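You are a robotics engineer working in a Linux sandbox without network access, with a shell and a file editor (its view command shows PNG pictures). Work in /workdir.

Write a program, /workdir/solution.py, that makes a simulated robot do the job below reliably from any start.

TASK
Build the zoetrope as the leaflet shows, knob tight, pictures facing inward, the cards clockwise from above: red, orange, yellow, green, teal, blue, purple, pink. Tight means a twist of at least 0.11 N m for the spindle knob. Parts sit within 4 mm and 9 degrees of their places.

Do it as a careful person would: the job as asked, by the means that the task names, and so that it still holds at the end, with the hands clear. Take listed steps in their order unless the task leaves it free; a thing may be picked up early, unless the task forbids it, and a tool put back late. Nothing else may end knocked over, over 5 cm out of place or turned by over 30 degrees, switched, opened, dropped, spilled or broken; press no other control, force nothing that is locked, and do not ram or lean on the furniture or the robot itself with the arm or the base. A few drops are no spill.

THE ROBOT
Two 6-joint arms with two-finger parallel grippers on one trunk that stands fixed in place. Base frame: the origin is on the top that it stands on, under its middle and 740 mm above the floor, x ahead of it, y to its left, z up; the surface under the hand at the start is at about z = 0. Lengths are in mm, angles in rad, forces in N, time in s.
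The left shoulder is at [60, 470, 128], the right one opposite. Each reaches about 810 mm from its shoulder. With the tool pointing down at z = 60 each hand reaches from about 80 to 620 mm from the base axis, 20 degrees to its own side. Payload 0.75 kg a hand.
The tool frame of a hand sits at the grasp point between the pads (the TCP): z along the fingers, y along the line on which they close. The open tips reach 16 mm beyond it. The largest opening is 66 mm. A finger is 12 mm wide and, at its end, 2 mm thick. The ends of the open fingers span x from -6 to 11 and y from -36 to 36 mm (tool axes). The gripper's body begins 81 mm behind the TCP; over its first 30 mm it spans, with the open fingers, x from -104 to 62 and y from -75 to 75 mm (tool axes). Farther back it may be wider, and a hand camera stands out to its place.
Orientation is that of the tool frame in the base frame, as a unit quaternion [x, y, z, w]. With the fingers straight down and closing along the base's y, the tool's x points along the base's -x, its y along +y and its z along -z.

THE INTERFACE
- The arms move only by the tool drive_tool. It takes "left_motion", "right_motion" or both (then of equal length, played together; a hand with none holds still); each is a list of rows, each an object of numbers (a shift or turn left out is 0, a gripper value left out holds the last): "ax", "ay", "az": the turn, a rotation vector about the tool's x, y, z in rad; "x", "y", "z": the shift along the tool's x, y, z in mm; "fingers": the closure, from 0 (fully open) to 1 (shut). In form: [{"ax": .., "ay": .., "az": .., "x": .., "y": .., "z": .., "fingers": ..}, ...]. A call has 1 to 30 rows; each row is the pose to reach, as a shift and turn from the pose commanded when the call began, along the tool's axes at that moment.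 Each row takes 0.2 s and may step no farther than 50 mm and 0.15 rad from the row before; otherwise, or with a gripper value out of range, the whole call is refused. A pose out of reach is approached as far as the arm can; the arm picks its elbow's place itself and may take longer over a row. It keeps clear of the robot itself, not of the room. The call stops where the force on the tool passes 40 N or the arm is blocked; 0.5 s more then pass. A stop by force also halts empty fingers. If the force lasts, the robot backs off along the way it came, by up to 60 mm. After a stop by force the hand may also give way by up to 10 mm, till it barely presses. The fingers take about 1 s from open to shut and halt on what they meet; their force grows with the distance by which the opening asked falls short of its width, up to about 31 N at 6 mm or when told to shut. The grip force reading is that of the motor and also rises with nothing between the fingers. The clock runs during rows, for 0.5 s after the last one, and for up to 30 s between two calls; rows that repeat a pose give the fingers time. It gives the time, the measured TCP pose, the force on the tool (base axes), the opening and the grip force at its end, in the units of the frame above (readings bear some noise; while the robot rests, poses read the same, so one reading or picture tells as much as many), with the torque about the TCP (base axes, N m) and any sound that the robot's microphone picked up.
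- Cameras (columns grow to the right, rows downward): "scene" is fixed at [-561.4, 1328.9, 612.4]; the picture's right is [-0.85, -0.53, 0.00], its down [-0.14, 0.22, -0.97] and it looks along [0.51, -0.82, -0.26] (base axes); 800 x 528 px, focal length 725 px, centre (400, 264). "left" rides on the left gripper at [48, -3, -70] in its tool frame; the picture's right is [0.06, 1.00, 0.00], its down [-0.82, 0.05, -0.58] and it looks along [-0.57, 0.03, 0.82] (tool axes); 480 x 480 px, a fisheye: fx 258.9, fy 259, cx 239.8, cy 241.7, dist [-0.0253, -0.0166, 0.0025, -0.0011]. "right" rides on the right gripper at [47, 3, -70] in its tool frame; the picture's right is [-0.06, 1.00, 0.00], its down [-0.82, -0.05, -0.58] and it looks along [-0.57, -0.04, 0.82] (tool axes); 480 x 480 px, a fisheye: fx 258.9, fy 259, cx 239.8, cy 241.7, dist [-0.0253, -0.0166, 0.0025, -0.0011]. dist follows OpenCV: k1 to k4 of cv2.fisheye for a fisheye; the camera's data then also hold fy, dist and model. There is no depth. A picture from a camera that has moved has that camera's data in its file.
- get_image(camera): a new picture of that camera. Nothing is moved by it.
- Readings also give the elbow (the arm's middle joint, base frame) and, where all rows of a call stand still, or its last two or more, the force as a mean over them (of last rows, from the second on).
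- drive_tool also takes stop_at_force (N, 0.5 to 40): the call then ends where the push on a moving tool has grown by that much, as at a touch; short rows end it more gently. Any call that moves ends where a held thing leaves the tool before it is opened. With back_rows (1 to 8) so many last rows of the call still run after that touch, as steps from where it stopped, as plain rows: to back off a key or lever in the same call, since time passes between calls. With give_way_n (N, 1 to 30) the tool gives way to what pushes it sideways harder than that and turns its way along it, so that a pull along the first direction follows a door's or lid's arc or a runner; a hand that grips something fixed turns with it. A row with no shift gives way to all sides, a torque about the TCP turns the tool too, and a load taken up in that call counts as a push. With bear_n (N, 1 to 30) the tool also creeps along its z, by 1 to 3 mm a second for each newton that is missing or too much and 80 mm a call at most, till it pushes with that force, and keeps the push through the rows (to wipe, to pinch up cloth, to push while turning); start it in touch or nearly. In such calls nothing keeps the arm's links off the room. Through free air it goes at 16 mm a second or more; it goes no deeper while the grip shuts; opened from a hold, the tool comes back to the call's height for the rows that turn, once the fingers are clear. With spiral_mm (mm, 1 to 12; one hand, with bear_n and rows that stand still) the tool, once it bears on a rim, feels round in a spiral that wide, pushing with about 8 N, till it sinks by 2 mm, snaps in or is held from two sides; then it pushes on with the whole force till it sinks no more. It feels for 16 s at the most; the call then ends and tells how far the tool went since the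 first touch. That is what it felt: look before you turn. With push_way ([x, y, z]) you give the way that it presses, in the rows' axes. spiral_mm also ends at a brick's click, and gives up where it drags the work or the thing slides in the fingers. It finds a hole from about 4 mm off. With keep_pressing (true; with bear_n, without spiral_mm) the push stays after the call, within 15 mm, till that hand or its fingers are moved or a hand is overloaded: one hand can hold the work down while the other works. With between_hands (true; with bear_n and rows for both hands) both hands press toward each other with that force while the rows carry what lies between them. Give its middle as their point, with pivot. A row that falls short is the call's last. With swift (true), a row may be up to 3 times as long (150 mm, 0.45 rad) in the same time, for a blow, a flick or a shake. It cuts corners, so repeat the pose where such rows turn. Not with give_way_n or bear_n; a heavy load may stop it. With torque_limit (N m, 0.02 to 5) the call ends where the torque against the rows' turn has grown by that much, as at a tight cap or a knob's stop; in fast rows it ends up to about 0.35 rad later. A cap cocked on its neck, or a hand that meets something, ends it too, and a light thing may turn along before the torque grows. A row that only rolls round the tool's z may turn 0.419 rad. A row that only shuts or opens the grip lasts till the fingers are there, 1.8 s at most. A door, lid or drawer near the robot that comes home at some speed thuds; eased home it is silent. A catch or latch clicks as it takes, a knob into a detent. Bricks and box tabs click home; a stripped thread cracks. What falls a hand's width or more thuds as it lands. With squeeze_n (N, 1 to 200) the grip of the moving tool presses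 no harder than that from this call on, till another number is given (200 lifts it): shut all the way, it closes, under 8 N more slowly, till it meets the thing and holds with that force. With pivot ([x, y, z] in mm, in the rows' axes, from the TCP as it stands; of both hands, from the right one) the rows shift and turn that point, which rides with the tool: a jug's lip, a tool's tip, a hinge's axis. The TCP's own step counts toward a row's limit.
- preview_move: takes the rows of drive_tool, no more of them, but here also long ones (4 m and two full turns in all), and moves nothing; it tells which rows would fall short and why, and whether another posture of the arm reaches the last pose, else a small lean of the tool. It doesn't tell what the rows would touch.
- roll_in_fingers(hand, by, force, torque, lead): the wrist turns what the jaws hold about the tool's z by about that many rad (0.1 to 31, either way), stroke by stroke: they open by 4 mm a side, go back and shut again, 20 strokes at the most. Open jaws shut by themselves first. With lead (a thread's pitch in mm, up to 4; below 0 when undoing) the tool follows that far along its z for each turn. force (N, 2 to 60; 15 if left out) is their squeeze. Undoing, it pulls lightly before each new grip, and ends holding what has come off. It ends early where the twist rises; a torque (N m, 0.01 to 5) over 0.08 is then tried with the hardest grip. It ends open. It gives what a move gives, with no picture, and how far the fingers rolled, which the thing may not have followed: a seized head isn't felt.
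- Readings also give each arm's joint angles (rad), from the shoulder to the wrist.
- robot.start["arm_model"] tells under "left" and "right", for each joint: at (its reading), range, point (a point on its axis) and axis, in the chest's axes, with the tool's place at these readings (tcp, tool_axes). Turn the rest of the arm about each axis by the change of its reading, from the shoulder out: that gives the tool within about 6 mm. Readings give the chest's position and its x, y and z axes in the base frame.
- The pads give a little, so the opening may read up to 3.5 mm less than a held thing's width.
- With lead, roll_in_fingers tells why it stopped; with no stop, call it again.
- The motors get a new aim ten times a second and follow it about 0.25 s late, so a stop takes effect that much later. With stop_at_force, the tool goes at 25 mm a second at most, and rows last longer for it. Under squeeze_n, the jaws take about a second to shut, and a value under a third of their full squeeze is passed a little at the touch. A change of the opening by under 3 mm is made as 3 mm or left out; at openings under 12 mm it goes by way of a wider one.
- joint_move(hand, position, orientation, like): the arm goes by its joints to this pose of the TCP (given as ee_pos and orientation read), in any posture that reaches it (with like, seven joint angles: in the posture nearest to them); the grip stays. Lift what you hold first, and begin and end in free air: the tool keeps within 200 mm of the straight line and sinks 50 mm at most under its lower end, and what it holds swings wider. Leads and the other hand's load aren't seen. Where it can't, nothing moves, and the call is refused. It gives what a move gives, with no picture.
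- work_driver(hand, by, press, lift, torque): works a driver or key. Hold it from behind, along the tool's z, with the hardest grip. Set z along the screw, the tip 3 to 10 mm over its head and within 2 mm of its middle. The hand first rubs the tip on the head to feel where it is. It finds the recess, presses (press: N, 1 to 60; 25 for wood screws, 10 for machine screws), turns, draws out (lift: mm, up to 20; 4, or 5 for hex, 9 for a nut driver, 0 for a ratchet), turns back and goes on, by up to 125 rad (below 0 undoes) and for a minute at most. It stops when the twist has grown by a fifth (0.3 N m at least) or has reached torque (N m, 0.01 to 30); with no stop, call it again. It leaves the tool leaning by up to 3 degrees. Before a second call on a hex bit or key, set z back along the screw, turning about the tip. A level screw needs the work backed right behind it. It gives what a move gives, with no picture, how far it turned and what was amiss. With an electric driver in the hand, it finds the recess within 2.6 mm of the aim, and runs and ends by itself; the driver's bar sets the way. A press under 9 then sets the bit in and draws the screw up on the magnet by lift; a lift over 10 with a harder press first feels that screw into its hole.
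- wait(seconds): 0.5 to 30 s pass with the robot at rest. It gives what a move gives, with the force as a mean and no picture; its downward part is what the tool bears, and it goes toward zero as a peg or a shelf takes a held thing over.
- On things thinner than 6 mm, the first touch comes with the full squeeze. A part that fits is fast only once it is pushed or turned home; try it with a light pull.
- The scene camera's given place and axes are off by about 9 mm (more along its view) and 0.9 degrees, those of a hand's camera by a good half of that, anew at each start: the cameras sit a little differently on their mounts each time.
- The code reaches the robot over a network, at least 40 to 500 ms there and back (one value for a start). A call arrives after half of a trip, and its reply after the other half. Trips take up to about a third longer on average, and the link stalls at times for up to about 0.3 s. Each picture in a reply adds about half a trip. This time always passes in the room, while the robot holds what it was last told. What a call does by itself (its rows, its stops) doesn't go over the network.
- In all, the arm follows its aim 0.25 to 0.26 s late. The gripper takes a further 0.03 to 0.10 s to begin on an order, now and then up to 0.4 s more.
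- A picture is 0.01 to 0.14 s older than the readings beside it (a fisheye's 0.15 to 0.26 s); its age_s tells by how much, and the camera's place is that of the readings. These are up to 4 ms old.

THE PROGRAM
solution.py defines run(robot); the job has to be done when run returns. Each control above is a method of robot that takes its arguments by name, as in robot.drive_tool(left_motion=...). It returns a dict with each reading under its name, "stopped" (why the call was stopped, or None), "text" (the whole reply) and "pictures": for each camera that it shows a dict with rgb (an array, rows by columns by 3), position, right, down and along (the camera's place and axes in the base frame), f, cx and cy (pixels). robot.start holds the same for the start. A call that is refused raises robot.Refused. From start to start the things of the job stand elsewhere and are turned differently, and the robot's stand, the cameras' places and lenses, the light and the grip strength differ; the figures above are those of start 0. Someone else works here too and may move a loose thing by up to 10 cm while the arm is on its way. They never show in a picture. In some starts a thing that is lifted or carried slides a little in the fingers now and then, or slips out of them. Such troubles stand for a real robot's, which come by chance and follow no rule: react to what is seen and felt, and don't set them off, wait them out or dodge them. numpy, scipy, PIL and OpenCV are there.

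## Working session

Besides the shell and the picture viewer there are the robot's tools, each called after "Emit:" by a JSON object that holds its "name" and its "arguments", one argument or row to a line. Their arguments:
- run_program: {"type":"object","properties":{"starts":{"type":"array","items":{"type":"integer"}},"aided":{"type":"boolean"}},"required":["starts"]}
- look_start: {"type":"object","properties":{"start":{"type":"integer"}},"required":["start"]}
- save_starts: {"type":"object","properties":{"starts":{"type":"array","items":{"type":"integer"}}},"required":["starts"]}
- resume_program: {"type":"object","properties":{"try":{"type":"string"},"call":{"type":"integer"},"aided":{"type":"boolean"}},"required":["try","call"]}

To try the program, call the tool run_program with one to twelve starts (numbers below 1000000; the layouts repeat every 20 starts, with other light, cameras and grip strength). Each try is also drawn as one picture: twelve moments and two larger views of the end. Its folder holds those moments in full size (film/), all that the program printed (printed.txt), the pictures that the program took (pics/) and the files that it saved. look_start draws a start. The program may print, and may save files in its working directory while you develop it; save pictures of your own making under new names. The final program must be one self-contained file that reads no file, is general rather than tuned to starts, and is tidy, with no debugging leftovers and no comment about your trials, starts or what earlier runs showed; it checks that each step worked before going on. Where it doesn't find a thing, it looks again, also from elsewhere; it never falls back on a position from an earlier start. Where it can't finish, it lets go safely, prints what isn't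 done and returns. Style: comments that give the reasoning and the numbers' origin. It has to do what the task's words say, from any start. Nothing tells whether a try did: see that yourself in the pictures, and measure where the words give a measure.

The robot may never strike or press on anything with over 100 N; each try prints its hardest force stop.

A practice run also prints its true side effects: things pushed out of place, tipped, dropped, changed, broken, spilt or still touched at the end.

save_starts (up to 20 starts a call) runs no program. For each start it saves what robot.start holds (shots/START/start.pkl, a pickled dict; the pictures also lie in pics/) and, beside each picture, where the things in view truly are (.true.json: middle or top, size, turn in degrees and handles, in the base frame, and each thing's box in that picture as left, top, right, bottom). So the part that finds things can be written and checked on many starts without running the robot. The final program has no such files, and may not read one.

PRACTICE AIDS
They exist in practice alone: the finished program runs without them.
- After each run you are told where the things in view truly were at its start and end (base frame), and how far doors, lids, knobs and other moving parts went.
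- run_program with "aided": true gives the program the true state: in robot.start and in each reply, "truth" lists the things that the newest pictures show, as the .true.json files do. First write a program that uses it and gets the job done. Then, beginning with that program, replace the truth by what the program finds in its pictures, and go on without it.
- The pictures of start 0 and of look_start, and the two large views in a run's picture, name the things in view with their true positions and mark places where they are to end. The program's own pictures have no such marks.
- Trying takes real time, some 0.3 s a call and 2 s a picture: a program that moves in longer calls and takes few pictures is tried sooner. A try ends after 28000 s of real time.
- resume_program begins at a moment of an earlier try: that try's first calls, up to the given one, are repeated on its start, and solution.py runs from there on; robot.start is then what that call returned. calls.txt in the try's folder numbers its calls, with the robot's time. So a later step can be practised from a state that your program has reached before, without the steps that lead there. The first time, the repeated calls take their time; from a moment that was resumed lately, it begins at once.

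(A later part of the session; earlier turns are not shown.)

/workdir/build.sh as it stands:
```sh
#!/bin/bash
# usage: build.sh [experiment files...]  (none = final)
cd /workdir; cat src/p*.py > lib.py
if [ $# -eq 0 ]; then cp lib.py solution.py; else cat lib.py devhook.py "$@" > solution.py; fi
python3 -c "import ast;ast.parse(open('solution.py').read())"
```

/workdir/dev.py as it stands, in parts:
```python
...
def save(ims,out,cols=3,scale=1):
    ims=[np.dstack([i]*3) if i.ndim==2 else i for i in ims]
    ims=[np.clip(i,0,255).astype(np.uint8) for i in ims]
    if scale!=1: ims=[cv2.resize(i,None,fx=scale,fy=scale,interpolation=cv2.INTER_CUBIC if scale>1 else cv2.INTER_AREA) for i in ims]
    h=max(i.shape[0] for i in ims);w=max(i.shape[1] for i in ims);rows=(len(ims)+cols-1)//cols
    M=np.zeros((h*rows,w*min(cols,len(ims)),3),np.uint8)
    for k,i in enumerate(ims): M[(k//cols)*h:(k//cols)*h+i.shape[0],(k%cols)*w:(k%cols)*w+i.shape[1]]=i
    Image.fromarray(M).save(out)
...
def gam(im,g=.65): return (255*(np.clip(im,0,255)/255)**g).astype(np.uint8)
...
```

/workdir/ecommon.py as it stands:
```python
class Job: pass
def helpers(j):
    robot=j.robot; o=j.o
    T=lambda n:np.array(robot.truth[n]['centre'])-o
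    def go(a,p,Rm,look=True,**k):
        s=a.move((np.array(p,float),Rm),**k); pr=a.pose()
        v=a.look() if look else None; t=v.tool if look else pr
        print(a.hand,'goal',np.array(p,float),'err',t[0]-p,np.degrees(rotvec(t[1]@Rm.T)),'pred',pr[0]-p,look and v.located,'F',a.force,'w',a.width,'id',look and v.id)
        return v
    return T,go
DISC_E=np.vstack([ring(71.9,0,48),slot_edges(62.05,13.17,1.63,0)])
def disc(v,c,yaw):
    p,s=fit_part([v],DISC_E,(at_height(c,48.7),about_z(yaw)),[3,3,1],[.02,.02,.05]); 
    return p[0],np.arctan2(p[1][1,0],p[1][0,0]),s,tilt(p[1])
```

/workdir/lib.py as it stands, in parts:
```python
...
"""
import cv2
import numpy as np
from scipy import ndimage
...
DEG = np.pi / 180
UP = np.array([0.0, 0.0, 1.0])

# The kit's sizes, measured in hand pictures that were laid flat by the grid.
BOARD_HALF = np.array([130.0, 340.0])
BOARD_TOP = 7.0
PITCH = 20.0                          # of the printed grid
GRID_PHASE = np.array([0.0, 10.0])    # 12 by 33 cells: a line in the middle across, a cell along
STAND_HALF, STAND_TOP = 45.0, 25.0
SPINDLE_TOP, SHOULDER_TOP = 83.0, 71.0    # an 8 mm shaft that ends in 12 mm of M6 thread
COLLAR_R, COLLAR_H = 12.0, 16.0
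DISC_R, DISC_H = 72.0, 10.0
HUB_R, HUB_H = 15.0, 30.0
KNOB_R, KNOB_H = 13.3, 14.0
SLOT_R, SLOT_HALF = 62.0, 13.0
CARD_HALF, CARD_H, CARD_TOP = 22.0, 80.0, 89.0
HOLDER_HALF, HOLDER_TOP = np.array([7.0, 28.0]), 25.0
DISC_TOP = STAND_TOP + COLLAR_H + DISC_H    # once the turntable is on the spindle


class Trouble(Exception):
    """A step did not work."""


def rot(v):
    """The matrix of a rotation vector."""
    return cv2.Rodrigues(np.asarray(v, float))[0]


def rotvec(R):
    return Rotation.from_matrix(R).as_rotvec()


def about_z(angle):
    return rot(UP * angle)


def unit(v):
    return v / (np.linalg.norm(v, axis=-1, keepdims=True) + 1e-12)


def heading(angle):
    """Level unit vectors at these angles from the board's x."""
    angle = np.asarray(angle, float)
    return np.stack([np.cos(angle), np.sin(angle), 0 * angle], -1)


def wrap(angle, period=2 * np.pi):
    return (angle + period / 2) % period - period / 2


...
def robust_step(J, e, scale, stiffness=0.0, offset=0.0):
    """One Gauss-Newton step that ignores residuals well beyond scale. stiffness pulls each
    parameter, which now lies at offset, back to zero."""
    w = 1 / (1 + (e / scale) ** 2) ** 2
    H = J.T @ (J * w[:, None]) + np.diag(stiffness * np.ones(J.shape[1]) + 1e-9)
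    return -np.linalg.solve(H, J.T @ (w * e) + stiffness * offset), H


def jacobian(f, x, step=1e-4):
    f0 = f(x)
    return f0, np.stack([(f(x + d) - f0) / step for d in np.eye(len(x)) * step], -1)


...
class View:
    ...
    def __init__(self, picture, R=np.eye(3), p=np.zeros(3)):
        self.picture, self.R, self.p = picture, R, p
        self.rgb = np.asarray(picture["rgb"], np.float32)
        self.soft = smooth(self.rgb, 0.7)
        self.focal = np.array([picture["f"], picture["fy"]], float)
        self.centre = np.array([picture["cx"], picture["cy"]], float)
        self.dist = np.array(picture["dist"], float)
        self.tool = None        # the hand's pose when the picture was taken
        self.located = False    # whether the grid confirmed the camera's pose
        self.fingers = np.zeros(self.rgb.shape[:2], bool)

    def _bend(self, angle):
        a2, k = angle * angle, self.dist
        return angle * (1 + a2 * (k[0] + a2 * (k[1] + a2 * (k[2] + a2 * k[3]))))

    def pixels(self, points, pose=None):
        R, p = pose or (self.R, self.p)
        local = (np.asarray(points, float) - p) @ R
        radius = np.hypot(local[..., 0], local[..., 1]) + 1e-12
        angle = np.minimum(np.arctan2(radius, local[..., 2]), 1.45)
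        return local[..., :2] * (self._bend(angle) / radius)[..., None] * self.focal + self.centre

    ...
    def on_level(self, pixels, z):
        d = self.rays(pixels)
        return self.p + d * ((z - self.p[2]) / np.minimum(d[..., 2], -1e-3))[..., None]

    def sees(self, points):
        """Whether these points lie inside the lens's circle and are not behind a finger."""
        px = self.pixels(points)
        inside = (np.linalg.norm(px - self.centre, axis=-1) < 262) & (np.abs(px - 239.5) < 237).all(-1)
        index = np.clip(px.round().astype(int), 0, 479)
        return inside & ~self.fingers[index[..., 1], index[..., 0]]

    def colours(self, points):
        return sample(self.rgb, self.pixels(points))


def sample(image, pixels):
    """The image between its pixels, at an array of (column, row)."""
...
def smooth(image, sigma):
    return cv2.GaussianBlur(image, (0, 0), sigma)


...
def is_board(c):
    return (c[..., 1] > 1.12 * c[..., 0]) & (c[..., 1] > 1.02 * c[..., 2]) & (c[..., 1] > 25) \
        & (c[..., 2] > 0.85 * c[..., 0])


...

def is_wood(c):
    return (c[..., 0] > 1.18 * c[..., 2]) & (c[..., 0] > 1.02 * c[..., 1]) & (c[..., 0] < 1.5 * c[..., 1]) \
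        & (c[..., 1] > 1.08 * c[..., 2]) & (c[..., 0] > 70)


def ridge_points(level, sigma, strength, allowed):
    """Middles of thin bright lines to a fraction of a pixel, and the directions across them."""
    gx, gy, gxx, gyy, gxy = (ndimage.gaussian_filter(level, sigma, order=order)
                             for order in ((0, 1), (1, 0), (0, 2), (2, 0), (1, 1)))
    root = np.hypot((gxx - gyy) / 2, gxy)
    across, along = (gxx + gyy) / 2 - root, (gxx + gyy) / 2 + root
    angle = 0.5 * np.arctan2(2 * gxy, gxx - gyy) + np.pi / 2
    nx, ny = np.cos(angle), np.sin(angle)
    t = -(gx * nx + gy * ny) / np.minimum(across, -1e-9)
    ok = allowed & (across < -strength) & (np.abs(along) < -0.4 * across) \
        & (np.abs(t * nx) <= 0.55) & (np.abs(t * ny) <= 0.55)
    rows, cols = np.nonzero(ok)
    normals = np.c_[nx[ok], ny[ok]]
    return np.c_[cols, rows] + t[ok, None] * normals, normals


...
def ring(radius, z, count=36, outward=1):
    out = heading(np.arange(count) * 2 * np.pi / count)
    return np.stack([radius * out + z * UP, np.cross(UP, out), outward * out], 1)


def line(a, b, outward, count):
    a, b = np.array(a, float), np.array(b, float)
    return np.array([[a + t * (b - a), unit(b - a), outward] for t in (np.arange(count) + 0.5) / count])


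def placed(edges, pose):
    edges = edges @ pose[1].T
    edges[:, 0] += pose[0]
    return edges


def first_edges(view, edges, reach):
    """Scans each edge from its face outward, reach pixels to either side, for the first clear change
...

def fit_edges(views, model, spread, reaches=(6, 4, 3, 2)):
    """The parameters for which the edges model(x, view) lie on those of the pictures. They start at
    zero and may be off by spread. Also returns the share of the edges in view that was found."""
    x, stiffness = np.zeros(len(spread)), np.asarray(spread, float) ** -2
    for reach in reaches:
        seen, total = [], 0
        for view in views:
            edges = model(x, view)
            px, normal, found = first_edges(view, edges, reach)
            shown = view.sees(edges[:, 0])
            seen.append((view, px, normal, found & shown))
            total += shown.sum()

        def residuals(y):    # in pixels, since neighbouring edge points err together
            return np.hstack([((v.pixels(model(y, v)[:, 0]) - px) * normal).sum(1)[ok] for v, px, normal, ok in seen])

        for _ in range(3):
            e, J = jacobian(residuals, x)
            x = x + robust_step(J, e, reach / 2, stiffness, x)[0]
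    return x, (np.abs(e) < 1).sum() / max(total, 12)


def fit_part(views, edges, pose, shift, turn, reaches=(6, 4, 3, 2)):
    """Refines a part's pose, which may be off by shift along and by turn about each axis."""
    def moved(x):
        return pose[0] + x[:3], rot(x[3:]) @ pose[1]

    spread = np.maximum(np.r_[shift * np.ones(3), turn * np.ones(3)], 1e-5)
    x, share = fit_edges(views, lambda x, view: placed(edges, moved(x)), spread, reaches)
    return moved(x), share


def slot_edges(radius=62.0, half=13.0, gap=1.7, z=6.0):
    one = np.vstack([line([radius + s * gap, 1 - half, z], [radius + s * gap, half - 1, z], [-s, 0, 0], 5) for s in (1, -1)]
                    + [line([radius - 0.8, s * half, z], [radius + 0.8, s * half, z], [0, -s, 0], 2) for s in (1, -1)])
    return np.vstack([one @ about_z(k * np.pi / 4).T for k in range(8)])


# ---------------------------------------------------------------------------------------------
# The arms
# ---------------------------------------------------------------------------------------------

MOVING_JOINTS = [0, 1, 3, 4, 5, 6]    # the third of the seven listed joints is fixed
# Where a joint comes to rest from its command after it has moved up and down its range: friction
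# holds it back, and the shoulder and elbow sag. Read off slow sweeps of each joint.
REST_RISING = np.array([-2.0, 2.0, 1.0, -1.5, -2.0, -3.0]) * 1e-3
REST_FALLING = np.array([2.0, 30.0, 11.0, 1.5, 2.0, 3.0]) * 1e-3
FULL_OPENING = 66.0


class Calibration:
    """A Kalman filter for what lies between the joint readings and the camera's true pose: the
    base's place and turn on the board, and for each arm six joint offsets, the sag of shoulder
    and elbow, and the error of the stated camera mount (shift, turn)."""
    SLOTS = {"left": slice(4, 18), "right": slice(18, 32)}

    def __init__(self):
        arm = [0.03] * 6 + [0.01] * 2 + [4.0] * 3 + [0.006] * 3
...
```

```bash
cd /workdir; python3 - <<'E'
import re
s=open('src/p0_head.py').read()
a=s.index("# The kit's sizes"); b=s.index("class Trouble")
s=s[:a]+'''# The kit's sizes, measured in hand pictures that were laid flat by the grid.
BOARD_HALF = np.array([130.0, 340.0])
BOARD_TOP = 7.0
PITCH = 20.0                          # of the printed grid
GRID_PHASE = np.array([0.0, 10.0])    # 12 by 33 cells: a line in the middle across, a cell along
STAND_HALF, STAND_TOP = 45.0, 25.0
SHAFT_TOP, SPINDLE_TOP = 71.0, 83.0   # an 8 mm shaft that ends in 12 mm of M6 thread
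DISC_R, DISC_H = 71.9, 7.8
SLOT_R, SLOT_HALF, SLOT_GAP = 62.05, 13.15, 1.63    # half the slot's length and half its width
CARD_HALF, CARD_H, CARD_THICK, TAB_HALF, TAB_H = 22.0, 80.0, 3.0, 13.0, 8.0
PANEL_HALF, BAND_H = 19.25, 15.5      # the white picture, and the band of colour above it
CARD_TOP, HOLDER_TOP = 89.0, 25.0     # as a card stands in its holder

# A round part's name, radius and height, the radius of its hole, and its middle's height once built in.
Round = namedtuple("Round", "name radius height hole home")
COLLAR = Round("collar", 12.0, 16.0, 4.33, STAND_TOP + 8.0)
HUB = Round("turntable", 15.0, 30.0, 4.3, STAND_TOP + 16.0 + 15.0)
KNOB = Round("knob", 13.3, 14.0, 3.1, SHAFT_TOP + 8.0)
BRASS_R = 4.6                         # the knob's threaded insert
DISC_TOP = STAND_TOP + COLLAR.height + DISC_H

# Tints are the logarithms of red and of blue over green, with the board as the white balance.
BOARD_COLOUR = np.array([73.0, 96.0, 84.0])
TABLE, GREY, WOOD, BRASS = (-0.15, 0.14), (0.03, -0.06), (0.19, -0.34), (0.22, -0.67)
CARDS = {"red": (1.24, -0.24), "orange": (0.71, -1.34), "yellow": (0.23, -1.75), "green": (-0.67, -0.93),
         "teal": (-1.32, -0.10), "blue": (-0.54, 0.61), "purple": (0.52, 0.77), "pink": (0.51, 0.15)}


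'''+s[b:]
s=s.replace('import cv2\n','from collections import namedtuple\n\nimport cv2\n')
open('src/p0_head.py','w').write(s)
s=open('src/p1_view.py').read()
s=s.replace('''        self.fingers = np.zeros(self.rgb.shape[:2], bool)
''','''        self.fingers = np.zeros(self.rgb.shape[:2], bool)
        board = is_board(smooth(self.rgb, 1.5))
        even = self.soft * (BOARD_COLOUR / np.median(self.soft[board], 0) if board.sum() > 500 else 1)
        self.level = even.mean(2).astype(np.float32)
        self.tint = (np.log(even[..., ::2] + 1) - np.log(even[..., 1:2] + 1)).astype(np.float32)
''')
s=s.replace('''    def colours(self, points):
        return sample(self.rgb, self.pixels(points))
''','''    def like(self, tint, spread=0.1):
        """For each pixel, from 0 to 1, how well it matches this tint."""
        return 1 / (1 + (((self.tint - np.float32(tint)) ** 2).sum(2) / np.float32(spread ** 2)) ** 2)

    def at(self, image, points):
        return sample(image, self.pixels(points))
''')
a=s.index('def is_wood'); b=s.index('def ridge_points')
s=s[:a]+s[b:]
open('src/p1_view.py','w').write(s)
s=open('src/p2_parts.py').read()
s=s[:s.index('def fit_part')]+'''def fit_part(views, edges_from, pose, shift, turn, reaches=(6, 4, 3, 2)):
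    """Refines a part's pose, which may be off by shift along and by turn about each axis.
    edges_from(eye) gives the edges that show from that point of the part's frame."""
    def moved(x):
        return pose[0] + x[:3], rot(x[3:]) @ pose[1]

    spread = np.maximum(np.r_[shift * np.ones(3), turn * np.ones(3)], 1e-5)
    x, share = fit_edges(views, moved, edges_from, spread, reaches)
    return moved(x), share


def cylinder_edges(part, eye, foot=True):
    """The outline of a round part about its middle, and the hole in the end that faces the eye."""
    end = np.sign(eye[2]) * part.height / 2
    rim = ring(part.radius, end)
    facing = (rim[:, 2] * (eye - rim[:, 0])).sum(1) > 0
    if part is KNOB:    # black against black has no edge, but the brass ring has two
        edges = [rim[~facing], ring(BRASS_R, end, 16), ring(part.hole, end, 12, -1)]
    else:
        edges = [rim, ring(part.hole, end, 20, -1)]
    if foot:
        edges.append(ring(part.radius, -end)[facing])
    if facing.any():
        for side in (1, -1):
            out = heading(np.arctan2(eye[1], eye[0]) + side * np.arccos(min(part.radius / np.hypot(*eye[:2]), 1)))
            edges.append(line(part.radius * out + end * UP, part.radius * out - end * UP * foot, out, 4))
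    return np.vstack(edges)


def turntable_edges(eye):
    """The turntable about its hub's middle: the disc's rim and slots, and the top of the hub."""
    z = DISC_H - HUB.height / 2
    slot = np.vstack([line([SLOT_R + s * SLOT_GAP, -12, z], [SLOT_R + s * SLOT_GAP, 12, z], [-s, 0, 0], 5) for s in (1, -1)]
                     + [line([SLOT_R - 1, s * SLOT_HALF, z], [SLOT_R + 1, s * SLOT_HALF, z], [0, -s, 0], 2) for s in (1, -1)])
    return np.vstack([ring(DISC_R, z, 64)] + [slot @ about_z(k * np.pi / 4).T for k in range(8)])


def stand_edges(eye):
    """The top of the stand's plate."""
    side = line([STAND_HALF, -43, 0], [STAND_HALF, 43, 0], [1, 0, 0], 22)
    return np.vstack([side @ about_z(k * np.pi / 2).T for k in range(4)])


def panel_edges(eye):
    """A card's picture side, about the middle of the card's top; the picture faces along -x."""
    x, low = -CARD_THICK / 2, HOLDER_TOP + 4 - CARD_TOP
    return np.vstack([line([x, -PANEL_HALF, -BAND_H], [x, PANEL_HALF, -BAND_H], UP, 10),
                      line([x, -CARD_HALF, 0], [x, CARD_HALF, 0], UP, 10)]
                     + [line([x, s * PANEL_HALF, -BAND_H], [x, s * PANEL_HALF, low], [0, s, 0], 8) for s in (1, -1)]
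                     + [line([x, s * CARD_HALF, 0], [x, s * CARD_HALF, -BAND_H], [0, s, 0], 4) for s in (1, -1)])


# The searched ground in steps of 2 mm: the board and the table around it, up to the leaflet.
GROUND = np.stack(np.meshgrid(np.arange(-330.0, 190, 2), np.arange(-470.0, 470, 2), 0.0, indexing="ij"), -1)[:, :, 0]


def spots(views, z, inner, outer):
    """Places at height z where a patch is ringed by something else, the best first. inner and outer
    are (function that scores a view's pixels, least radius, greatest radius)."""
    found = []
    for view in views:
        points = GROUND + z * UP
        shown = (view.sees(points) & (unit(points - view.p)[..., 2] < -0.5)).astype(np.float32)
        score = 1.0
        for scorer, least, greatest in (inner, outer):
            r = np.hypot(*np.mgrid[-greatest:greatest + 1:2, -greatest:greatest + 1:2])
            kernel = ((r >= least) & (r <= greatest)).astype(np.float32)
            weight = np.maximum(cv2.filter2D(shown, -1, kernel), 0.75 * kernel.sum())
            score = score * cv2.filter2D(view.at(scorer(view), points) * shown, -1, kernel) / weight
        peaks = (score == ndimage.maximum_filter(score, 15)) & (score > 0.25)
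        found += [(s, p, view) for s, p in zip(score[peaks], points[peaks])]
    return sorted(found, key=lambda spot: -spot[0])


def white(view):
    return view.like(GREY, 0.16) * (view.level > 105)


def black(view):
    return view.like(GREY, 0.16) * (view.level < 100)


def wooden(view):
    return view.like(WOOD, 0.16)


def surface(place):
    """The height of what a loose part would stand on here."""
    return BOARD_TOP if (np.abs(place[:2]) < BOARD_HALF).all() else 0.0


def fit_round(views, part, place):
    """The pose of the collar or the knob near this place, and the share of its edges that fit.
    It stands level, unless a tilted or lying pose fits clearly better."""
    def edges(eye):
        return cylinder_edges(part, eye)

    def from_height(z):
        return views[0].on_level(views[0].pixels(place), z)

    middle = from_height(surface(place) + part.height / 2)
    level = fit_part(views, edges, (from_height(surface(middle) + part.height / 2), np.eye(3)), [4, 4, 0.3], 0)
    if level[1] > 0.85:
        return level
    tries = [fit_part(views, edges, (from_height(12.0), rot(heading(k * np.pi / 4) * tilt * DEG)), [4, 4, 3], [0.3, 0.3, 0])
             for tilt in (25, 45, 85) for k in range(8)]
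    tilted = max(tries, key=lambda fit: fit[1])
    return tilted if tilted[1] > level[1] + 0.1 else level


def find_round(views, part):
    """The pose of the loose collar or knob, or None."""
    colour = white if part is COLLAR else black
    best = (None, 0.6)
    for _, place, view in spots(views, 12.0, (colour, 4, 10), (lambda v: 1 - v.like(GREY, 0.16), 20, 26))[:3]:
        best = max(best, fit_round([view], part, place), key=lambda fit: fit[1])
        if best[1] > 0.8:
            break
    return best[0]


def slot_phase(view, centre):
    """The angle of one of the eight slots, for a level disc whose top has this centre."""
    angles = np.arange(360) * DEG
    slots, inside = (centre + r * heading(angles) for r in (SLOT_R, SLOT_R - 6))
    contrast = np.linalg.norm(view.at(view.soft, slots) - view.at(view.soft, inside), axis=1)
    usable = view.sees(slots) & view.sees(inside) & (view.at(black(view), inside) > 0.5)
    if usable.sum() < 45:
        return 0.0
    contrast = np.minimum(contrast[usable], np.percentile(contrast[usable], 70))
    return np.angle(((contrast - contrast.mean()) * np.exp(8j * angles[usable])).sum()) / 8


def fit_turntable(view, middle):
    """The turntable's pose near this middle of its hub, and the share of its edges that fit."""
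    z = DISC_H - HUB.height / 2
    pose = fit_part([view], lambda eye: ring(DISC_R, z, 64), (middle, np.eye(3)), [6, 6, 4], [0.05, 0.05, 0], (12, 8, 4, 2))[0]
    pose = pose[0], pose[1] @ about_z(slot_phase(view, pose[0] + z * UP))
    return fit_part([view], turntable_edges, pose, [2, 2, 3], [0.03, 0.03, 0.1], (4, 3, 2))


def find_turntable(views):
    """The pose of the loose turntable, or None: a wooden hub in a dark disc."""
    for _, place, view in spots(views, 28.0, (wooden, 4, 12), (black, 34, 54))[:3]:
        pose, share = fit_turntable(view, view.on_level(view.pixels(place), 27.0) - 5 * UP)
        if share > 0.5:
            return pose
    return None


def find_stand(views):
    """The pose of the top of the stand's plate, or None: a wooden square on the board."""
    for _, place, view in spots(views, STAND_TOP, (wooden, 0, 44), (lambda v: 1 - wooden(v), 66, 76))[:3]:
        pose, share = fit_part([view], stand_edges, (place, np.eye(3)), [8, 8, 0], [0, 0, 0.05], (12, 8, 5, 3, 2))
        if share > 0.5:
            return pose
    return None


def find_card(views, colour):
    """The middle of the top of this card in its holder, or None. The holders are fixed on the board
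    and show the pictures to the robot: a band of the card's colour over a white panel."""
    places = GROUND[(np.abs(GROUND[..., :2]) < BOARD_HALF).all(-1)] + CARD_TOP * UP
    band = np.array([[-1.5, y, z] for y in (-19, -9, 0, 9, 19) for z in (-4, -12)])
    panel = np.array([[-1.5, y, z] for y in (-15, 0, 15) for z in (-20, -24)])
    fronts = []
    for view in views:
        tinted = view.like(CARDS[colour], 0.12 + 0.2 * np.hypot(*CARDS[colour]))
        near = places[(view.at(tinted, places - 8 * UP) > 0.5) & (places[:, 0] > view.p[0] + 40)]
        if len(near):
            score = (view.at(tinted, near[:, None] + band) * view.sees(near[:, None] + band)).mean(1) \\
                * view.at(view.like(GREY, 0.2), near[:, None] + panel).mean(1)
            if score.max() > 0.4:
                fronts.append((score.max(), near[score.argmax()], view))
    if not fronts:
        return None
    place = max(fronts, key=lambda front: front[0])[1]
    views = [view for _, p, view in fronts if np.linalg.norm(p - place) < 10]
    pose, share = fit_part(views, panel_edges, (place, np.eye(3)), [3, 3, 0], 0, (3, 2, 2))
    return pose[0] if share > 0.5 else None
'''
a=s.index('def fit_edges'); b=s.index('def fit_part')
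s=s[:a]+'''def fit_edges(views, pose_for, edges_from, spread, reaches):
    """The parameters x for which a part at pose_for(x) lies on the edges of the pictures. They start
    at zero and may be off by spread. Also returns the share of the edges in view that was found."""
    x, stiffness = np.zeros(len(spread)), np.asarray(spread, float) ** -2
    for reach in reaches:
        seen, total, pose = [], 0, pose_for(x)
        for view in views:
            own = edges_from((view.p - pose[0]) @ pose[1])
            edges = placed(own, pose)
            px, normal, found = first_edges(view, edges, reach)
            shown = view.sees(edges[:, 0])
            seen.append((view, own[found & shown, 0], px[found & shown], normal[found & shown]))
            total += shown.sum()

        def residuals(y):    # in pixels, since neighbouring edge points err together
            p, R = pose_for(y)
            return np.hstack([((v.pixels(p + own @ R.T) - px) * normal).sum(1) for v, own, px, normal in seen])

        for _ in range(3):
            e, J = jacobian(residuals, x)
            x = x + robust_step(J, e, reach / 2, stiffness, x)[0]
    return x, (np.abs(e) < 1).sum() / max(total, 20)


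'''+s[b:]
open('src/p2_parts.py','w').write(s)
E
./build.sh ecommon.py
cat > t16.py <<'E'
import dev,numpy as np,cv2,lib,time,sys
from lib import *
np.set_printoptions(precision=1,suppress=True,linewidth=200)
def tl(R): return int(np.degrees(np.arccos(abs(R[2,2]))))
for s in range(20,30):
    vs=dev.views(f'013_start{s}'); T=vs[-1].d['truth']; o=np.r_[T['zoetrope kit board']['centre'][:2],0]
    sv=vs[:9]; t0=time.time(); print(s,end=' ')
    for part,n in((COLLAR,'bearing collar'),(KNOB,'spindle knob')):
        for g in [sv]+[[v] for v in vs if v.d['tag']==n]:
            p=find_round(g,part); t=g[-1].d['truth'][n]
            print(n[8:10],None if p is None else (str(p[0]-t['centre']+o)+' %d/%d'%(tl(p[1]),t['tilt'])),end=' ')
    print()
    p=find_turntable(sv); t=T['slotted turntable']; print('   tt',None if p is None else (p[0]-t['centre']+o,tl(p[1]),round(wrap(np.degrees(np.arctan2(p[1][1,0],p[1][0,0]))-t['yaw'],45),1)),end=' ')
    p=find_stand(sv); print('st',None if p is None else (p[0],round(np.degrees(p[1][1,0]),1)),end=' ')
    for c in CARDS:
        p=find_card(sv,c); print(None if p is None else (p-T[c+' picture card']['centre']+o)[:2],end='')
    print(' %.1fs'%(time.time()-t0))
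E
python3 t16.py | sed 's/array//g;s/np.float64//g'
```

```text
20 co [-1.8  5.8 -4.6] 27/0 co [-0. -0.  0.] 0/0 co [-0.1  0.   0. ] 0/0 kn [ 2.7 -2.5  5.5] 56/33 kn [-1.1 -1.3 -2.8] 41/33 kn [-2.  -1.3 -4.5] 38/33 
   tt (([ 0.2, -0.3,  0.2]), 0, (0.4)) st (([10.3,  0.3, 25. ]), (0.2)) [-1.2  0.4][-0.8 -0.1][-0.7  0.2][-0.8  0.6][-1.   0.5][-1.2  0.7][-1.2 -0.2][-0.8  0.5] 3.6s
21 co [139.6  10.9  11.8] 16/0 kn [ 0.8 -4.5 -3.5] 70/0 
   tt (([ 0. ,  0.3, -0.4]), 0, (-0.2)) st (([10.3,  0.6, 25. ]), (-0.0)) [-0.9  0.3][-0.9 -0.2][-0.5  0.3][-0.8  1. ][-1.   0.4][-0.7  0.4][-1.2 -0.3][-0.6  0.4] 3.0s
22 co [-3.8 -4.8 -4.6] 26/0 co [-0.1  0.1  0. ] 0/0 co [-0. -0.  0.] 0/0 kn [249.3 161.8  -2.7] 70/0 kn [ 2.7  0.3 -4.3] 15/0 kn [ -19.1 -228.1   -0.5] 77/0 
   tt (([ 0. , 10.7, -5.9]), 8, (-2.2)) st (([10.6,  0.2, 25. ]), (-0.0)) [-0.6  0.2][-0.8 -0.2][-0.7  0.3][-0.7  0.6][-0.9  0.5][-1.2  0.7][-1.2 -0.3][-0.8  0.7] 3.9s
23 co [-0.6 -0.6  0. ] 0/0 co [-0.2 -0.3  0. ] 0/0 co [-0.2 -0.4 -0. ] 0/0 kn [-11.   37.2  -1.8] 72/0 kn [ 3.6 -0.5 -4.2] 23/0 kn [ 2.9 -0.7 -2.9] 18/0 
   tt (([ 0.1,  0.2, -0.6]), 0, (0.4)) st (([10.3,  0.3, 25. ]), (0.3)) [-1.2  0.4][-0.7 -0.1][-0.4  0.5][-0.7  0.5][-1.   0.4][-0.5  0.4][-1.1 -0.3][-0.5  0.3] 3.4s
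24 co [-0.1 -0.4 -1.2] 25/26 co [-1.1 -0.5 -0.8] 16/26 co [-1.  -0.2 -0.4] 19/26 kn [-116.1  410.8   -0.7] 51/0 kn [-3.6 -0.4 -4.6] 17/0 kn [-3.7 -0.4 -3.6] 21/0 
   tt (([-0. ,  0.3, -0.3]), 0, (-0.6)) st (([10.2,  0.1, 25. ]), (0.1)) [-0.9  0.1][-0.9 -0. ][-0.6  0.4][-0.8  0.7][-1.   0.4][-1.4  0.7][-1.2 -0.4][-0.7  0.4] 3.9s
25 co [111.7  64.1  12.3] 6/0 co [0.3 0.1 0. ] 0/0 co [ 0.4  0.3 -0.1] 0/0 kn [ 0.3 -5.7 -3.8] 20/0 kn [ 31.6 253.8  -1.8] 46/0 kn [ 2.8 -0.  -3.4] 15/0 
   tt (([-0.2,  0.9, -0.7]), 0, (-0.3)) st (([10.2,  0.4, 25. ]), (0.0)) [-0.6  0.4][-0.9 -0.2][-0.6  0.2][-0.5  0.7][-0.9  0.4][-1.1  0.7][-1.3 -0.3][-0.7  0.5] 3.3s
26 co [316.  386.7  -2.5] 44/0 co [-0.1 -0.   0. ] 0/0 co [-0.1  0.1  0.1] 0/0 kn [-0.5 -0.  -0.8] 43/40 kn [-0.2 -0.4 -4.8] 47/40 kn [ 24.5 205.1   2.3] 88/40 
   tt (([ 0.1,  0.6, -0.4]), 0, (0.4)) st (([10.3,  0. , 25. ]), (0.1)) [-0.8  0.3][-0.9 -0.2][-0.7  0.1][-0.8  0.9][-1.   0.5][-1.3  0.7][-1.3 -0.3][-0.9  0.4] 4.3s
27 co [ 126.6 -140.    10.1] 17/0 kn [116.4 273.6  -2.2] 75/0 
   tt (([ 0. ,  0.3, -0.1]), 0, (-0.0)) st (([10.2,  0.2, 25. ]), (0.1)) [-1.   0.2][-1.  -0.2][-0.7  0.3][-0.8  0.8][-1.   0.5][-1.2  0.7][-1.1 -0.2][-1.   0.5] 3.3s
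28 co [-1.5  1.9  1. ] 25/0 co [ 0.1 -0.7  0. ] 0/0 co [3.  0.1 0.8] 21/0 kn [ 3.2  3.1 -4.5] 25/0 kn [-2.7  0.3 -2.9] 19/0 kn [-0.5 -0.1 -0. ] 0/0 
   tt (([ 0.3,  0.4, -0. ]), 0, (-0.5)) st (([10.3,  0.2, 25. ]), (-0.2)) [-1.   0.2][-0.9 -0.3][-0.6  0.2][-0.9  1. ][-1.   0.5][-1.2  0.7][-1.3 -0.2][-0.6  0.5] 3.4s
29 co [ 0.2 -0.1  0. ] 0/0 co [-0.1 -0.1  0. ] 0/0 co [-0.1 -0.   0.1] 0/0 kn [-0.2 -1.4 -4.9] 16/0 kn [ 3.   0.5 -3.6] 16/0 kn [ 4.3 -0.6 -5.6] 20/0 
   tt (([ 0.1, -0.1, -0.3]), 0, (0.2)) st (([10.4,  0.3, 25. ]), (0.2)) [-0.9  0. ][-0.6  0. ][-0.6  0.2][-0.9  0.8][-0.9  0.5][-1.3  0.7][-1.  -0.3][-0.7  0.7] 3.7s
```

```bash
cd /workdir; cat > t17.py <<'E'
import dev,numpy as np,cv2,lib,time,sys
from lib import *
ims=[]
for s in (20,22,24,26,29):
    vs=dev.views(f'013_start{s}'); T=vs[-1].d['truth']; o=np.r_[T['zoetrope kit board']['centre'][:2],0]
    for n in('bearing collar','spindle knob'):
        p=np.array(T[n]['centre'])-o
        sv=[v for v in vs[:9] if v.sees(p)]; sv=min(sv,key=lambda v:np.linalg.norm(v.p-p))
        for v in [sv]+[v for v in vs if v.d['tag']==n][:1]:
            u=v.pixels(p).astype(int); k=30
            def cr(im): return cv2.resize(np.pad(im,[(k,k),(k,k)]+[(0,0)]*(im.ndim-2))[u[1]:u[1]+2*k,u[0]:u[0]+2*k],None,fx=3.4,fy=3.4,interpolation=cv2.INTER_NEAREST)
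            ims.append(cr(dev.gam(v.rgb,.7))); ims.append(cr(np.dstack([v.like(GREY,.16),v.like(BRASS,.3),v.like(GREY,.16)])*255))
dev.save(ims,'v/a.png',8)
E
python3 t17.py
```

```text
(no output)
```

View /workdir/v/a.png

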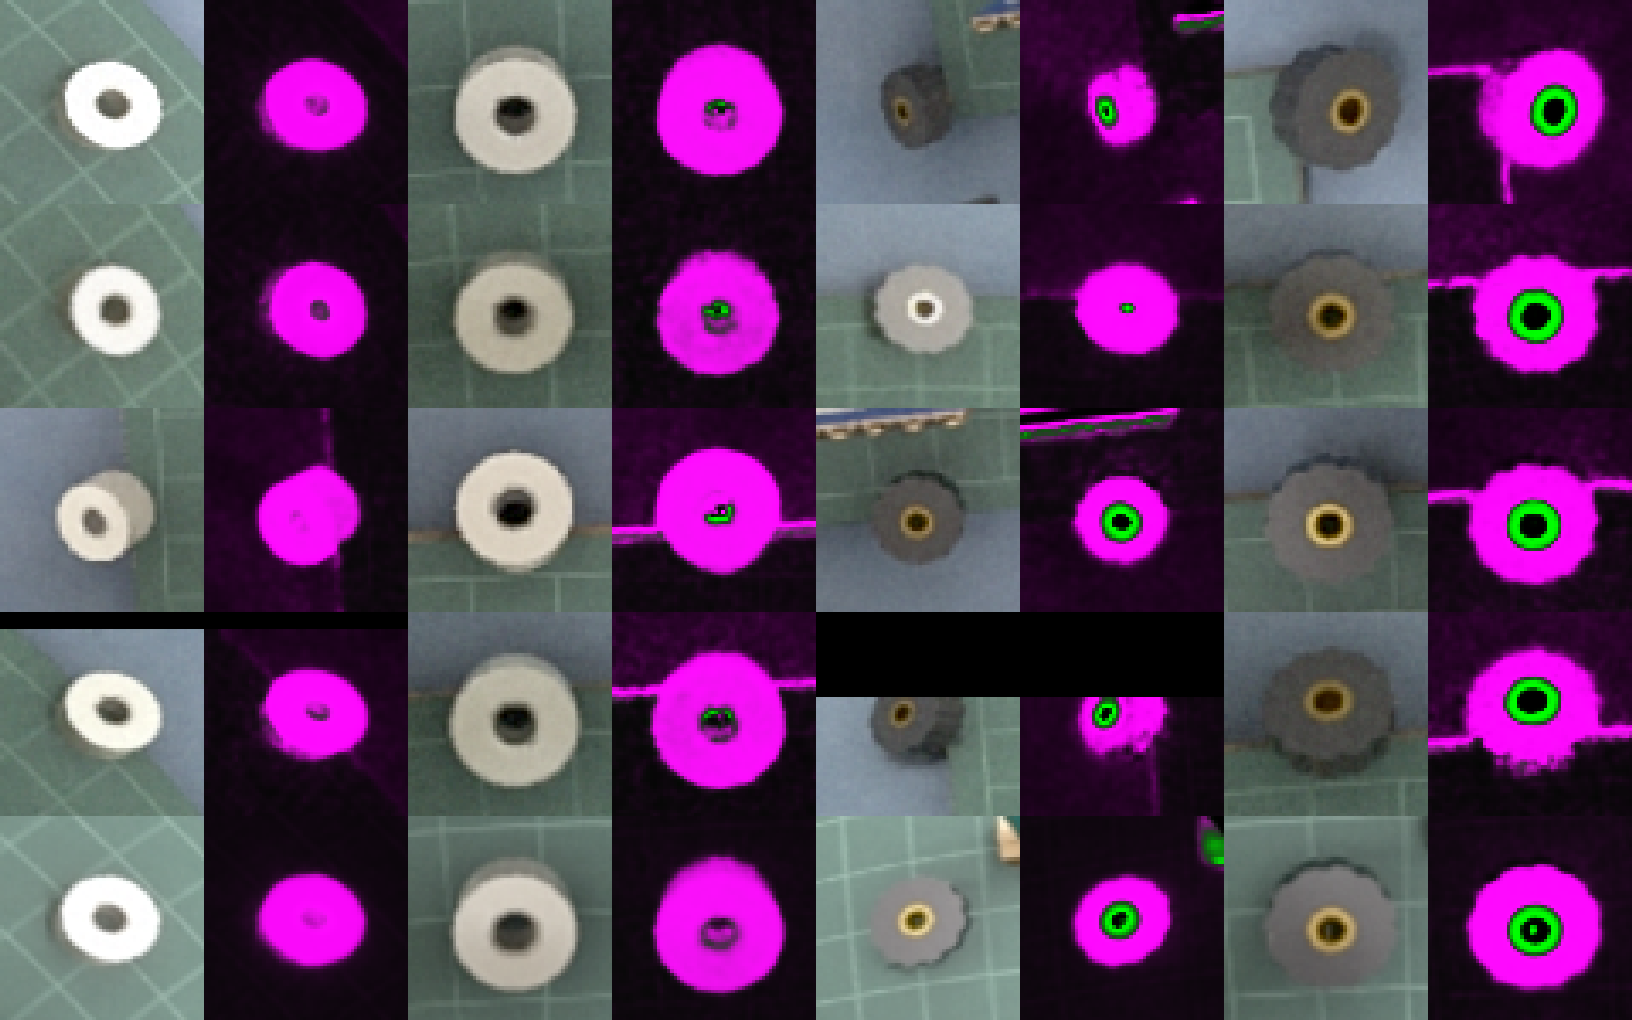

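```bash
cd /workdir; python3 - <<'E'
s=open('src/p2_parts.py').read()
a=s.index('def fit_part'); b=s.index('def turntable_edges')
s=s[:a]+'''def fit_part(views, edges, pose, shift, turn, reaches=(6, 4, 3, 2)):
    """Refines a part's pose, which may be off by shift along and by turn about each axis.
    Also returns how much of the edges in view fits, from 0 to 1."""
    def moved(x):
        return pose[0] + x[:3], rot(x[3:]) @ pose[1]

    x, stiffness = np.zeros(6), np.maximum(np.r_[shift * np.ones(3), turn * np.ones(3)], 1e-5) ** -2
    for reach in reaches:
        seen, total, now = [], 0, placed(edges, moved(x))
        for view in views:
            px, normal, found = first_edges(view, now, reach)
            shown = view.sees(now[:, 0])
            seen.append((view, edges[found & shown, 0], px[found & shown], normal[found & shown]))
            total += shown.sum()

        def residuals(y):    # in pixels, since neighbouring edge points err together
            p, R = moved(y)
            return np.hstack([((v.pixels(p + own @ R.T) - px) * normal).sum(1) for v, own, px, normal in seen])

        for _ in range(3):
            e, J = jacobian(residuals, x)
            x = x + robust_step(J, e, reach / 2, stiffness, x)[0]
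    return moved(x), np.exp(-e ** 2).sum() / max(total, 20)


def face_edges(part):
    """The top face of a round part, about the part's middle. Its side is left out: that mirrors the ground."""
    top = part.height / 2
    edges = [ring(part.radius, top, 42), ring(part.hole, top, 18, -1)]
    if part is KNOB:
        edges[1] = ring(BRASS_R, top, 18, -1)
    return np.vstack(edges)


'''+s[b:]
a=s.index('def fit_edges'); b=s.index('def fit_part')
s=s[:a]+s[b:]
s=s.replace('turntable_edges(eye)','turntable_edges()').replace('stand_edges(eye)','stand_edges()').replace('panel_edges(eye)','panel_edges()')
s=s.replace('[view], turntable_edges,','[view], turntable_edges(),').replace('[view], stand_edges,','[view], stand_edges(),').replace('views, panel_edges,','views, panel_edges(),').replace('lambda eye: ring','ring')
a=s.index('def spots'); b=s.index('def slot_phase')
s=s[:a]+'''def spots(views, z, inner, outer):
    """Places at height z where a patch is ringed by something else, with a score and the view, the
    best first. inner and outer are (function that scores a view's pixels, least radius, greatest radius)."""
    found = []
    for view in views:
        points = GROUND + z * UP
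        shown = (view.sees(points) & (unit(points - view.p)[..., 2] < -0.5)).astype(np.float32)
        score = 1.0
        for scorer, least, greatest in (inner, outer):
            r = np.hypot(*np.mgrid[-greatest:greatest + 1:2, -greatest:greatest + 1:2])
            kernel = ((r >= least) & (r <= greatest)).astype(np.float32)
            weight = np.maximum(cv2.filter2D(shown, -1, kernel), 0.75 * kernel.sum())
            score = score * cv2.filter2D(view.at(scorer(view), points) * shown, -1, kernel) / weight
        peaks = (score == ndimage.maximum_filter(score, 15)) & (score > 0.25)
        found += [(s, p, view) for s, p in zip(score[peaks], points[peaks])]
    return sorted(found, key=lambda spot: -spot[0])


def grey(view):
    return view.like(GREY, 0.16)


def wooden(view):
    return view.like(WOOD, 0.16)


def ground(view):
    return np.maximum(view.like(BOARD, 0.12), view.like(TABLE, 0.12))


def surface(place):
    """The height of what a loose part would stand on here."""
    return BOARD_TOP if (np.abs(place[:2]) < BOARD_HALF).all() else 0.0


def face_centre(view, part, place):
    """The middle of the part's top face near this place and at its height, and a score from 0 to 1.
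    Brightness does not tell the parts apart, as the black knob may glint. The ring round the middle
    does: the collar's bore is darker than its face, the knob's brass is brighter."""
    steps = np.arange(-9, 9.1, 0.75)
    places = place + np.stack(np.meshgrid(steps, steps, 0.0), -1).reshape(-1, 3)
    red = np.log(view.soft[..., 0] + 10)
    middle, face = (view.at(red, places[:, None] + ring(r, 0, 12)[:, 0]) for r in (3.8 if part is KNOB else 2.0, 8.0))
    contrast = (middle - np.median(face, 1, keepdims=True)) * (1 if part is KNOB else -1)
    score = np.sort(contrast, 1)[:, :8].mean(1) - face.std(1)
    best = places[score.argmax()]
    return best, min(score.max() / 0.25, 1) * view.sees(best)


def find_round(views, part):
    """Sightings of the loose collar or knob as (score, middle of its top face, view), the best first.
    Their height is a guess, so each is a line of sight rather than a place."""
    found = []
    for score, place, view in spots(views, 18.0, (grey, 6, 10), (ground, 20, 26))[:12]:
        centre, match = face_centre(view, part, place)
        if score * match > 0.3:
            found.append((score * match, centre, view))
    return sorted(found, key=lambda sighting: -sighting[0])


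def fit_round(sightings, part):
    """The part's pose from sightings of it, and how well it fits. It stands level unless a tilted
    pose, as on the board's edge, fits clearly better."""
    views, edges, (_, top, view) = [s[2] for s in sightings], face_edges(part), sightings[0]
    z = surface(view.on_level(view.pixels(top), 20.0)) + part.height
    level = fit_part(views, edges, (view.on_level(view.pixels(top), z) - part.height / 2 * UP, np.eye(3)),
                     [3, 3, 0.3], 0, (4, 3, 2))
    axes = [rot(heading(k * np.pi / 4) * 30 * DEG) for k in range(8)]
    tilted = max((fit_part(views, edges, (top - R[:, 2] * part.height / 2, R), 3, [0.3, 0.3, 0], (4, 3, 2)) for R in axes),
                 key=lambda fit: fit[1])
    print('      ', round(level[1],2), round(tilted[1],2), end='')
    return tilted if tilted[1] > level[1] + 0.12 else level


'''+s[b:]
s=s.replace('black(view)','grey(view)').replace('(black,','(grey,')
open('src/p2_parts.py','w').write(s)
s=open('src/p0_head.py').read()
s=s.replace("TABLE, GREY, WOOD, BRASS = (-0.15, 0.14), (0.03, -0.06), (0.19, -0.34), (0.22, -0.67)","BOARD, TABLE, GREY, WOOD = (-0.26, -0.13), (-0.15, 0.14), (0.03, -0.06), (0.19, -0.34)")
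open('src/p0_head.py','w').write(s)
E
./build.sh ecommon.py
cat > t16.py <<'E'
import dev,numpy as np,cv2,lib,time,sys
from lib import *
np.set_printoptions(precision=1,suppress=True,linewidth=200)
def tl(R): return int(np.degrees(np.arccos(abs(R[2,2]))))
for s in range(20,30):
    vs=dev.views(f'013_start{s}'); T=vs[-1].d['truth']; o=np.r_[T['zoetrope kit board']['centre'][:2],0]
    for part,n in((COLLAR,'bearing collar'),(KNOB,'spindle knob')):
        t=T[n]; c=np.array(t['centre'])-o
        f=find_round(vs,part); good=[x for x in f if np.linalg.norm(x[1]-c)<20]
        print(s,n[8:10],' '.join('%d:%.2f'%(x[2].d['id'],x[0]) for x in good),'BAD',[(x[2].d['id'],round(x[0],2),x[1][:2]) for x in f if np.linalg.norm(x[1]-c)>=20],end=' ')
        good.sort(key=lambda x:np.linalg.norm(x[1]-x[2].p))
        for g in (good[:1],good[:3]):
          if g: p,sh=fit_round(g,part); print(p[0]-c,'%d/%d'%(tl(p[1]),t['tilt']),end='')
        print()
E
python3 t16.py | sed 's/array//g;s/np.float[0-9]*//g'
```

```text
20 co 8:0.99 1:0.99 7:0.98 6:0.98 9:0.98 10:0.94 0:0.88 2:0.86 3:0.85 BAD [(12, (0.64), ([ 113. , -354.2])), (5, (0.61), ([ 112.5, -340.5])), (11, (0.53), ([ 131. , -360.2]))]        0.82 0.89[-0.1  0.   0.1] 0/0       0.89 0.9[-0. -0. -0.] 0/0
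20 kn 12:0.95 11:0.94 BAD [(8, (0.99), ([-99. , -69.5])), (1, (0.99), ([-90. , -53.2])), (7, (0.98), ([-87., -57.])), (6, (0.98), ([-98.2, -52.5])), (9, (0.98), ([-87. , -64.5])), (10, (0.94), ([-88.5, -67.2])), (0, (0.38), ([-88.8, -64.8]))]        0.44 0.79[ 0.1 -0.5  0.4] 31/33       0.43 0.8[ 1.1 -0.5  2.8] 32/33
21 co 8:1.00 2:0.91 BAD []        0.9 0.93[-0.4 -0.   0. ] 0/0       0.85 0.9[-0.3  0.1 -0.2] 0/0
21 kn 6:1.00 8:0.92 7:0.85 0:0.64 1:0.62 2:0.54 3:0.53 BAD [(8, (0.88), ([-214.2,  -72.2])), (7, (0.42), ([-203.,  -63.]))]        0.89 0.89[ 0.  -0.1 -0. ] 0/0       0.82 0.83[ 0.  -0.2 -0. ] 0/0
22 co 0:0.99 6:0.98 1:0.98 7:0.97 3:0.96 2:0.96 8:0.94 11:0.93 12:0.93 9:0.90 BAD [(7, (0.76), ([-124.8, -169.2]))]        0.93 0.94[-0.2  0.1  0.1] 0/0       0.91 0.92[-0.  -0.  -0.1] 0/0
22 kn 7:0.99 BAD [(6, (0.98), ([-91. , -25.5])), (7, (0.97), ([-96.8, -17.2])), (8, (0.94), ([-82.5, -24.5])), (11, (0.93), ([-79. , -17.2])), (12, (0.93), ([-79. , -17.2])), (9, (0.9), ([-82.8, -25. ])), (0, (0.79), ([-83.5, -25.5])), (1, (0.76), ([-87.2, -24.8])), (2, (0.67), ([-83.5, -27. ])), (3, (0.52), ([-96.8, -22.8]))]        0.93 0.92[ 0.2  0.  -0. ] 0/0       0.93 0.92[ 0.2  0.  -0. ] 0/0
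23 co 8:1.00 7:1.00 9:0.99 10:0.98 2:0.89 BAD [(12, (0.79), ([  34. , -335.2])), (5, (0.32), ([  30.5, -345. ]))]        0.82 0.89[-0.3 -0.5  0.1] 0/0       0.86 0.86[-0.4 -0.4  0.2] 0/0
23 kn 12:0.91 11:0.90 5:0.85 1:0.84 BAD [(9, (0.99), ([-199.2, -111. ])), (10, (0.98), ([-208. ,  -98.2])), (7, (0.82), ([-206.2, -107. ])), (8, (0.75), ([-192.8, -108. ]))]        0.67 0.71[ 0.1 -0.2  0. ] 0/0       0.68 0.69[ 0.1 -0.1 -0. ] 0/0
24 co 8:0.97 1:0.96 7:0.95 9:0.93 10:0.91 BAD [(12, (0.92), ([ 126., -276.])), (11, (0.92), ([ 126., -276.])), (5, (0.52), ([ 137. , -270.8]))]        0.4 0.88[-0.5  1.  -0. ] 24/26       0.53 0.91[-0.1  0.3 -0.2] 25/26
24 kn 12:0.92 11:0.92 5:0.86 BAD [(8, (0.97), ([-142.2, -127. ])), (9, (0.93), ([-134. , -125.5])), (10, (0.91), ([-131. , -121.8])), (7, (0.84), ([-145. , -124.5])), (1, (0.6), ([-145. , -123.8]))]        0.81 0.8[-0.2  0.  -0. ] 0/0       0.81 0.81[-0.1  0.   0.1] 0/0
25 co 8:0.99 7:0.99 9:0.99 10:0.99 11:0.95 BAD [(12, (0.9), ([-74. , -69.2])), (11, (0.8), ([-74. , -69.2])), (6, (0.55), ([-75.5, -69.2])), (1, (0.35), ([-75.2, -67.2]))]        0.83 0.83[ 0.3  0.3 -0. ] 0/0       0.86 0.87[ 0.3  0.3 -0.1] 0/0
25 kn 1:1.00 6:1.00 7:0.91 12:0.90 8:0.89 11:0.89 0:0.86 BAD [(8, (0.99), ([-179.2, -138.8])), (9, (0.99), ([-181.5, -140.2])), (10, (0.99), ([-194.5, -127.5])), (7, (0.97), ([-179.5, -140.5])), (11, (0.95), ([-178.5, -137.5]))]        0.73 0.75[ 0.1 -0.1 -0. ] 0/0       0.77 0.77[ 0.1 -0.1  0. ] 0/0
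26 co 6:0.99 7:0.98 8:0.98 11:0.93 0:0.91 12:0.91 9:0.89 1:0.88 BAD [(3, (0.41), ([-129.8,   51.2])), (11, (0.37), ([-148.2,   62.8]))]        0.87 0.89[-0.1 -0.   0.1] 0/0       0.89 0.89[-0.  0. -0.] 0/0
26 kn 12:0.91 11:0.89 BAD [(6, (0.99), ([-124.2,  -90.2])), (7, (0.98), ([-117.8,  -82.8])), (8, (0.98), ([-120. ,  -88.5])), (11, (0.93), ([-131.8,  -91. ])), (12, (0.91), ([-131.,  -91.])), (9, (0.89), ([-124.5,  -90.2])), (1, (0.86), ([-124.8,  -88.8])), (0, (0.32), ([-129.8,  -78.2]))]        0.6 0.78[-0.4  0.2 -0.6] 39/40       0.6 0.81[-0.4  0.  -0.1] 40/40
27 co 8:0.99 1:0.99 2:0.98 6:0.93 BAD [(7, (0.39), ([ -76.8, -143.2]))]        0.94 0.96[ 0.  -0.5  0. ] 0/0       0.89 0.9[ 0.2 -0.2 -0.1] 0/0
27 kn 7:0.99 1:0.89 8:0.78 BAD [(8, (0.99), ([-208.,  -10.])), (1, (0.78), ([-211. ,   -6.8])), (6, (0.64), ([-203.,  -12.])), (5, (0.44), ([ 179.2, -187.5])), (2, (0.39), ([-200.2,    7. ]))]        0.88 0.89[-0.  -0.1 -0. ] 0/0       0.78 0.79[-0.  -0.1  0.1] 0/0
28 co 8:1.00 7:0.99 1:0.99 9:0.95 2:0.87 10:0.86 BAD []        0.84 0.84[-0.  -0.5  0.1] 0/0       0.86 0.88[-0.1 -0.6  0.3] 0/0
28 kn 5:0.86 11:0.86 12:0.85 BAD [(1, (0.89), ([-191.8, -122.8])), (9, (0.88), ([-199. , -117.5])), (10, (0.86), ([-199.5, -109. ])), (7, (0.83), ([-196., -122.])), (8, (0.71), ([-184.8, -120. ]))]        0.75 0.76[-0.2 -0.1  0. ] 0/0       0.79 0.8[-0.2 -0.2 -0.1] 0/0
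29 co 6:0.98 7:0.98 1:0.98 8:0.98 0:0.97 9:0.95 3:0.88 10:0.87 BAD [(12, (0.93), ([  22.8, -287.2])), (11, (0.68), ([  22. , -286.5]))]        0.81 0.82[-0.1 -0.1  0.1] 0/0       0.89 0.89[-0.  -0.1 -0. ] 0/0
29 kn 11:0.94 12:0.93 5:0.93 BAD [(6, (0.98), ([-75.5, -70.8])), (7, (0.98), ([-74.8, -80.5])), (8, (0.98), ([-83.5, -85. ])), (9, (0.95), ([-74.8, -82.8])), (1, (0.92), ([-83. , -83.5])), (10, (0.87), ([-78. , -84.2]))]        0.76 0.78[ 0.1 -0.1 -0. ] 0/0       0.81 0.82[ 0. -0. -0.] 0/0
```

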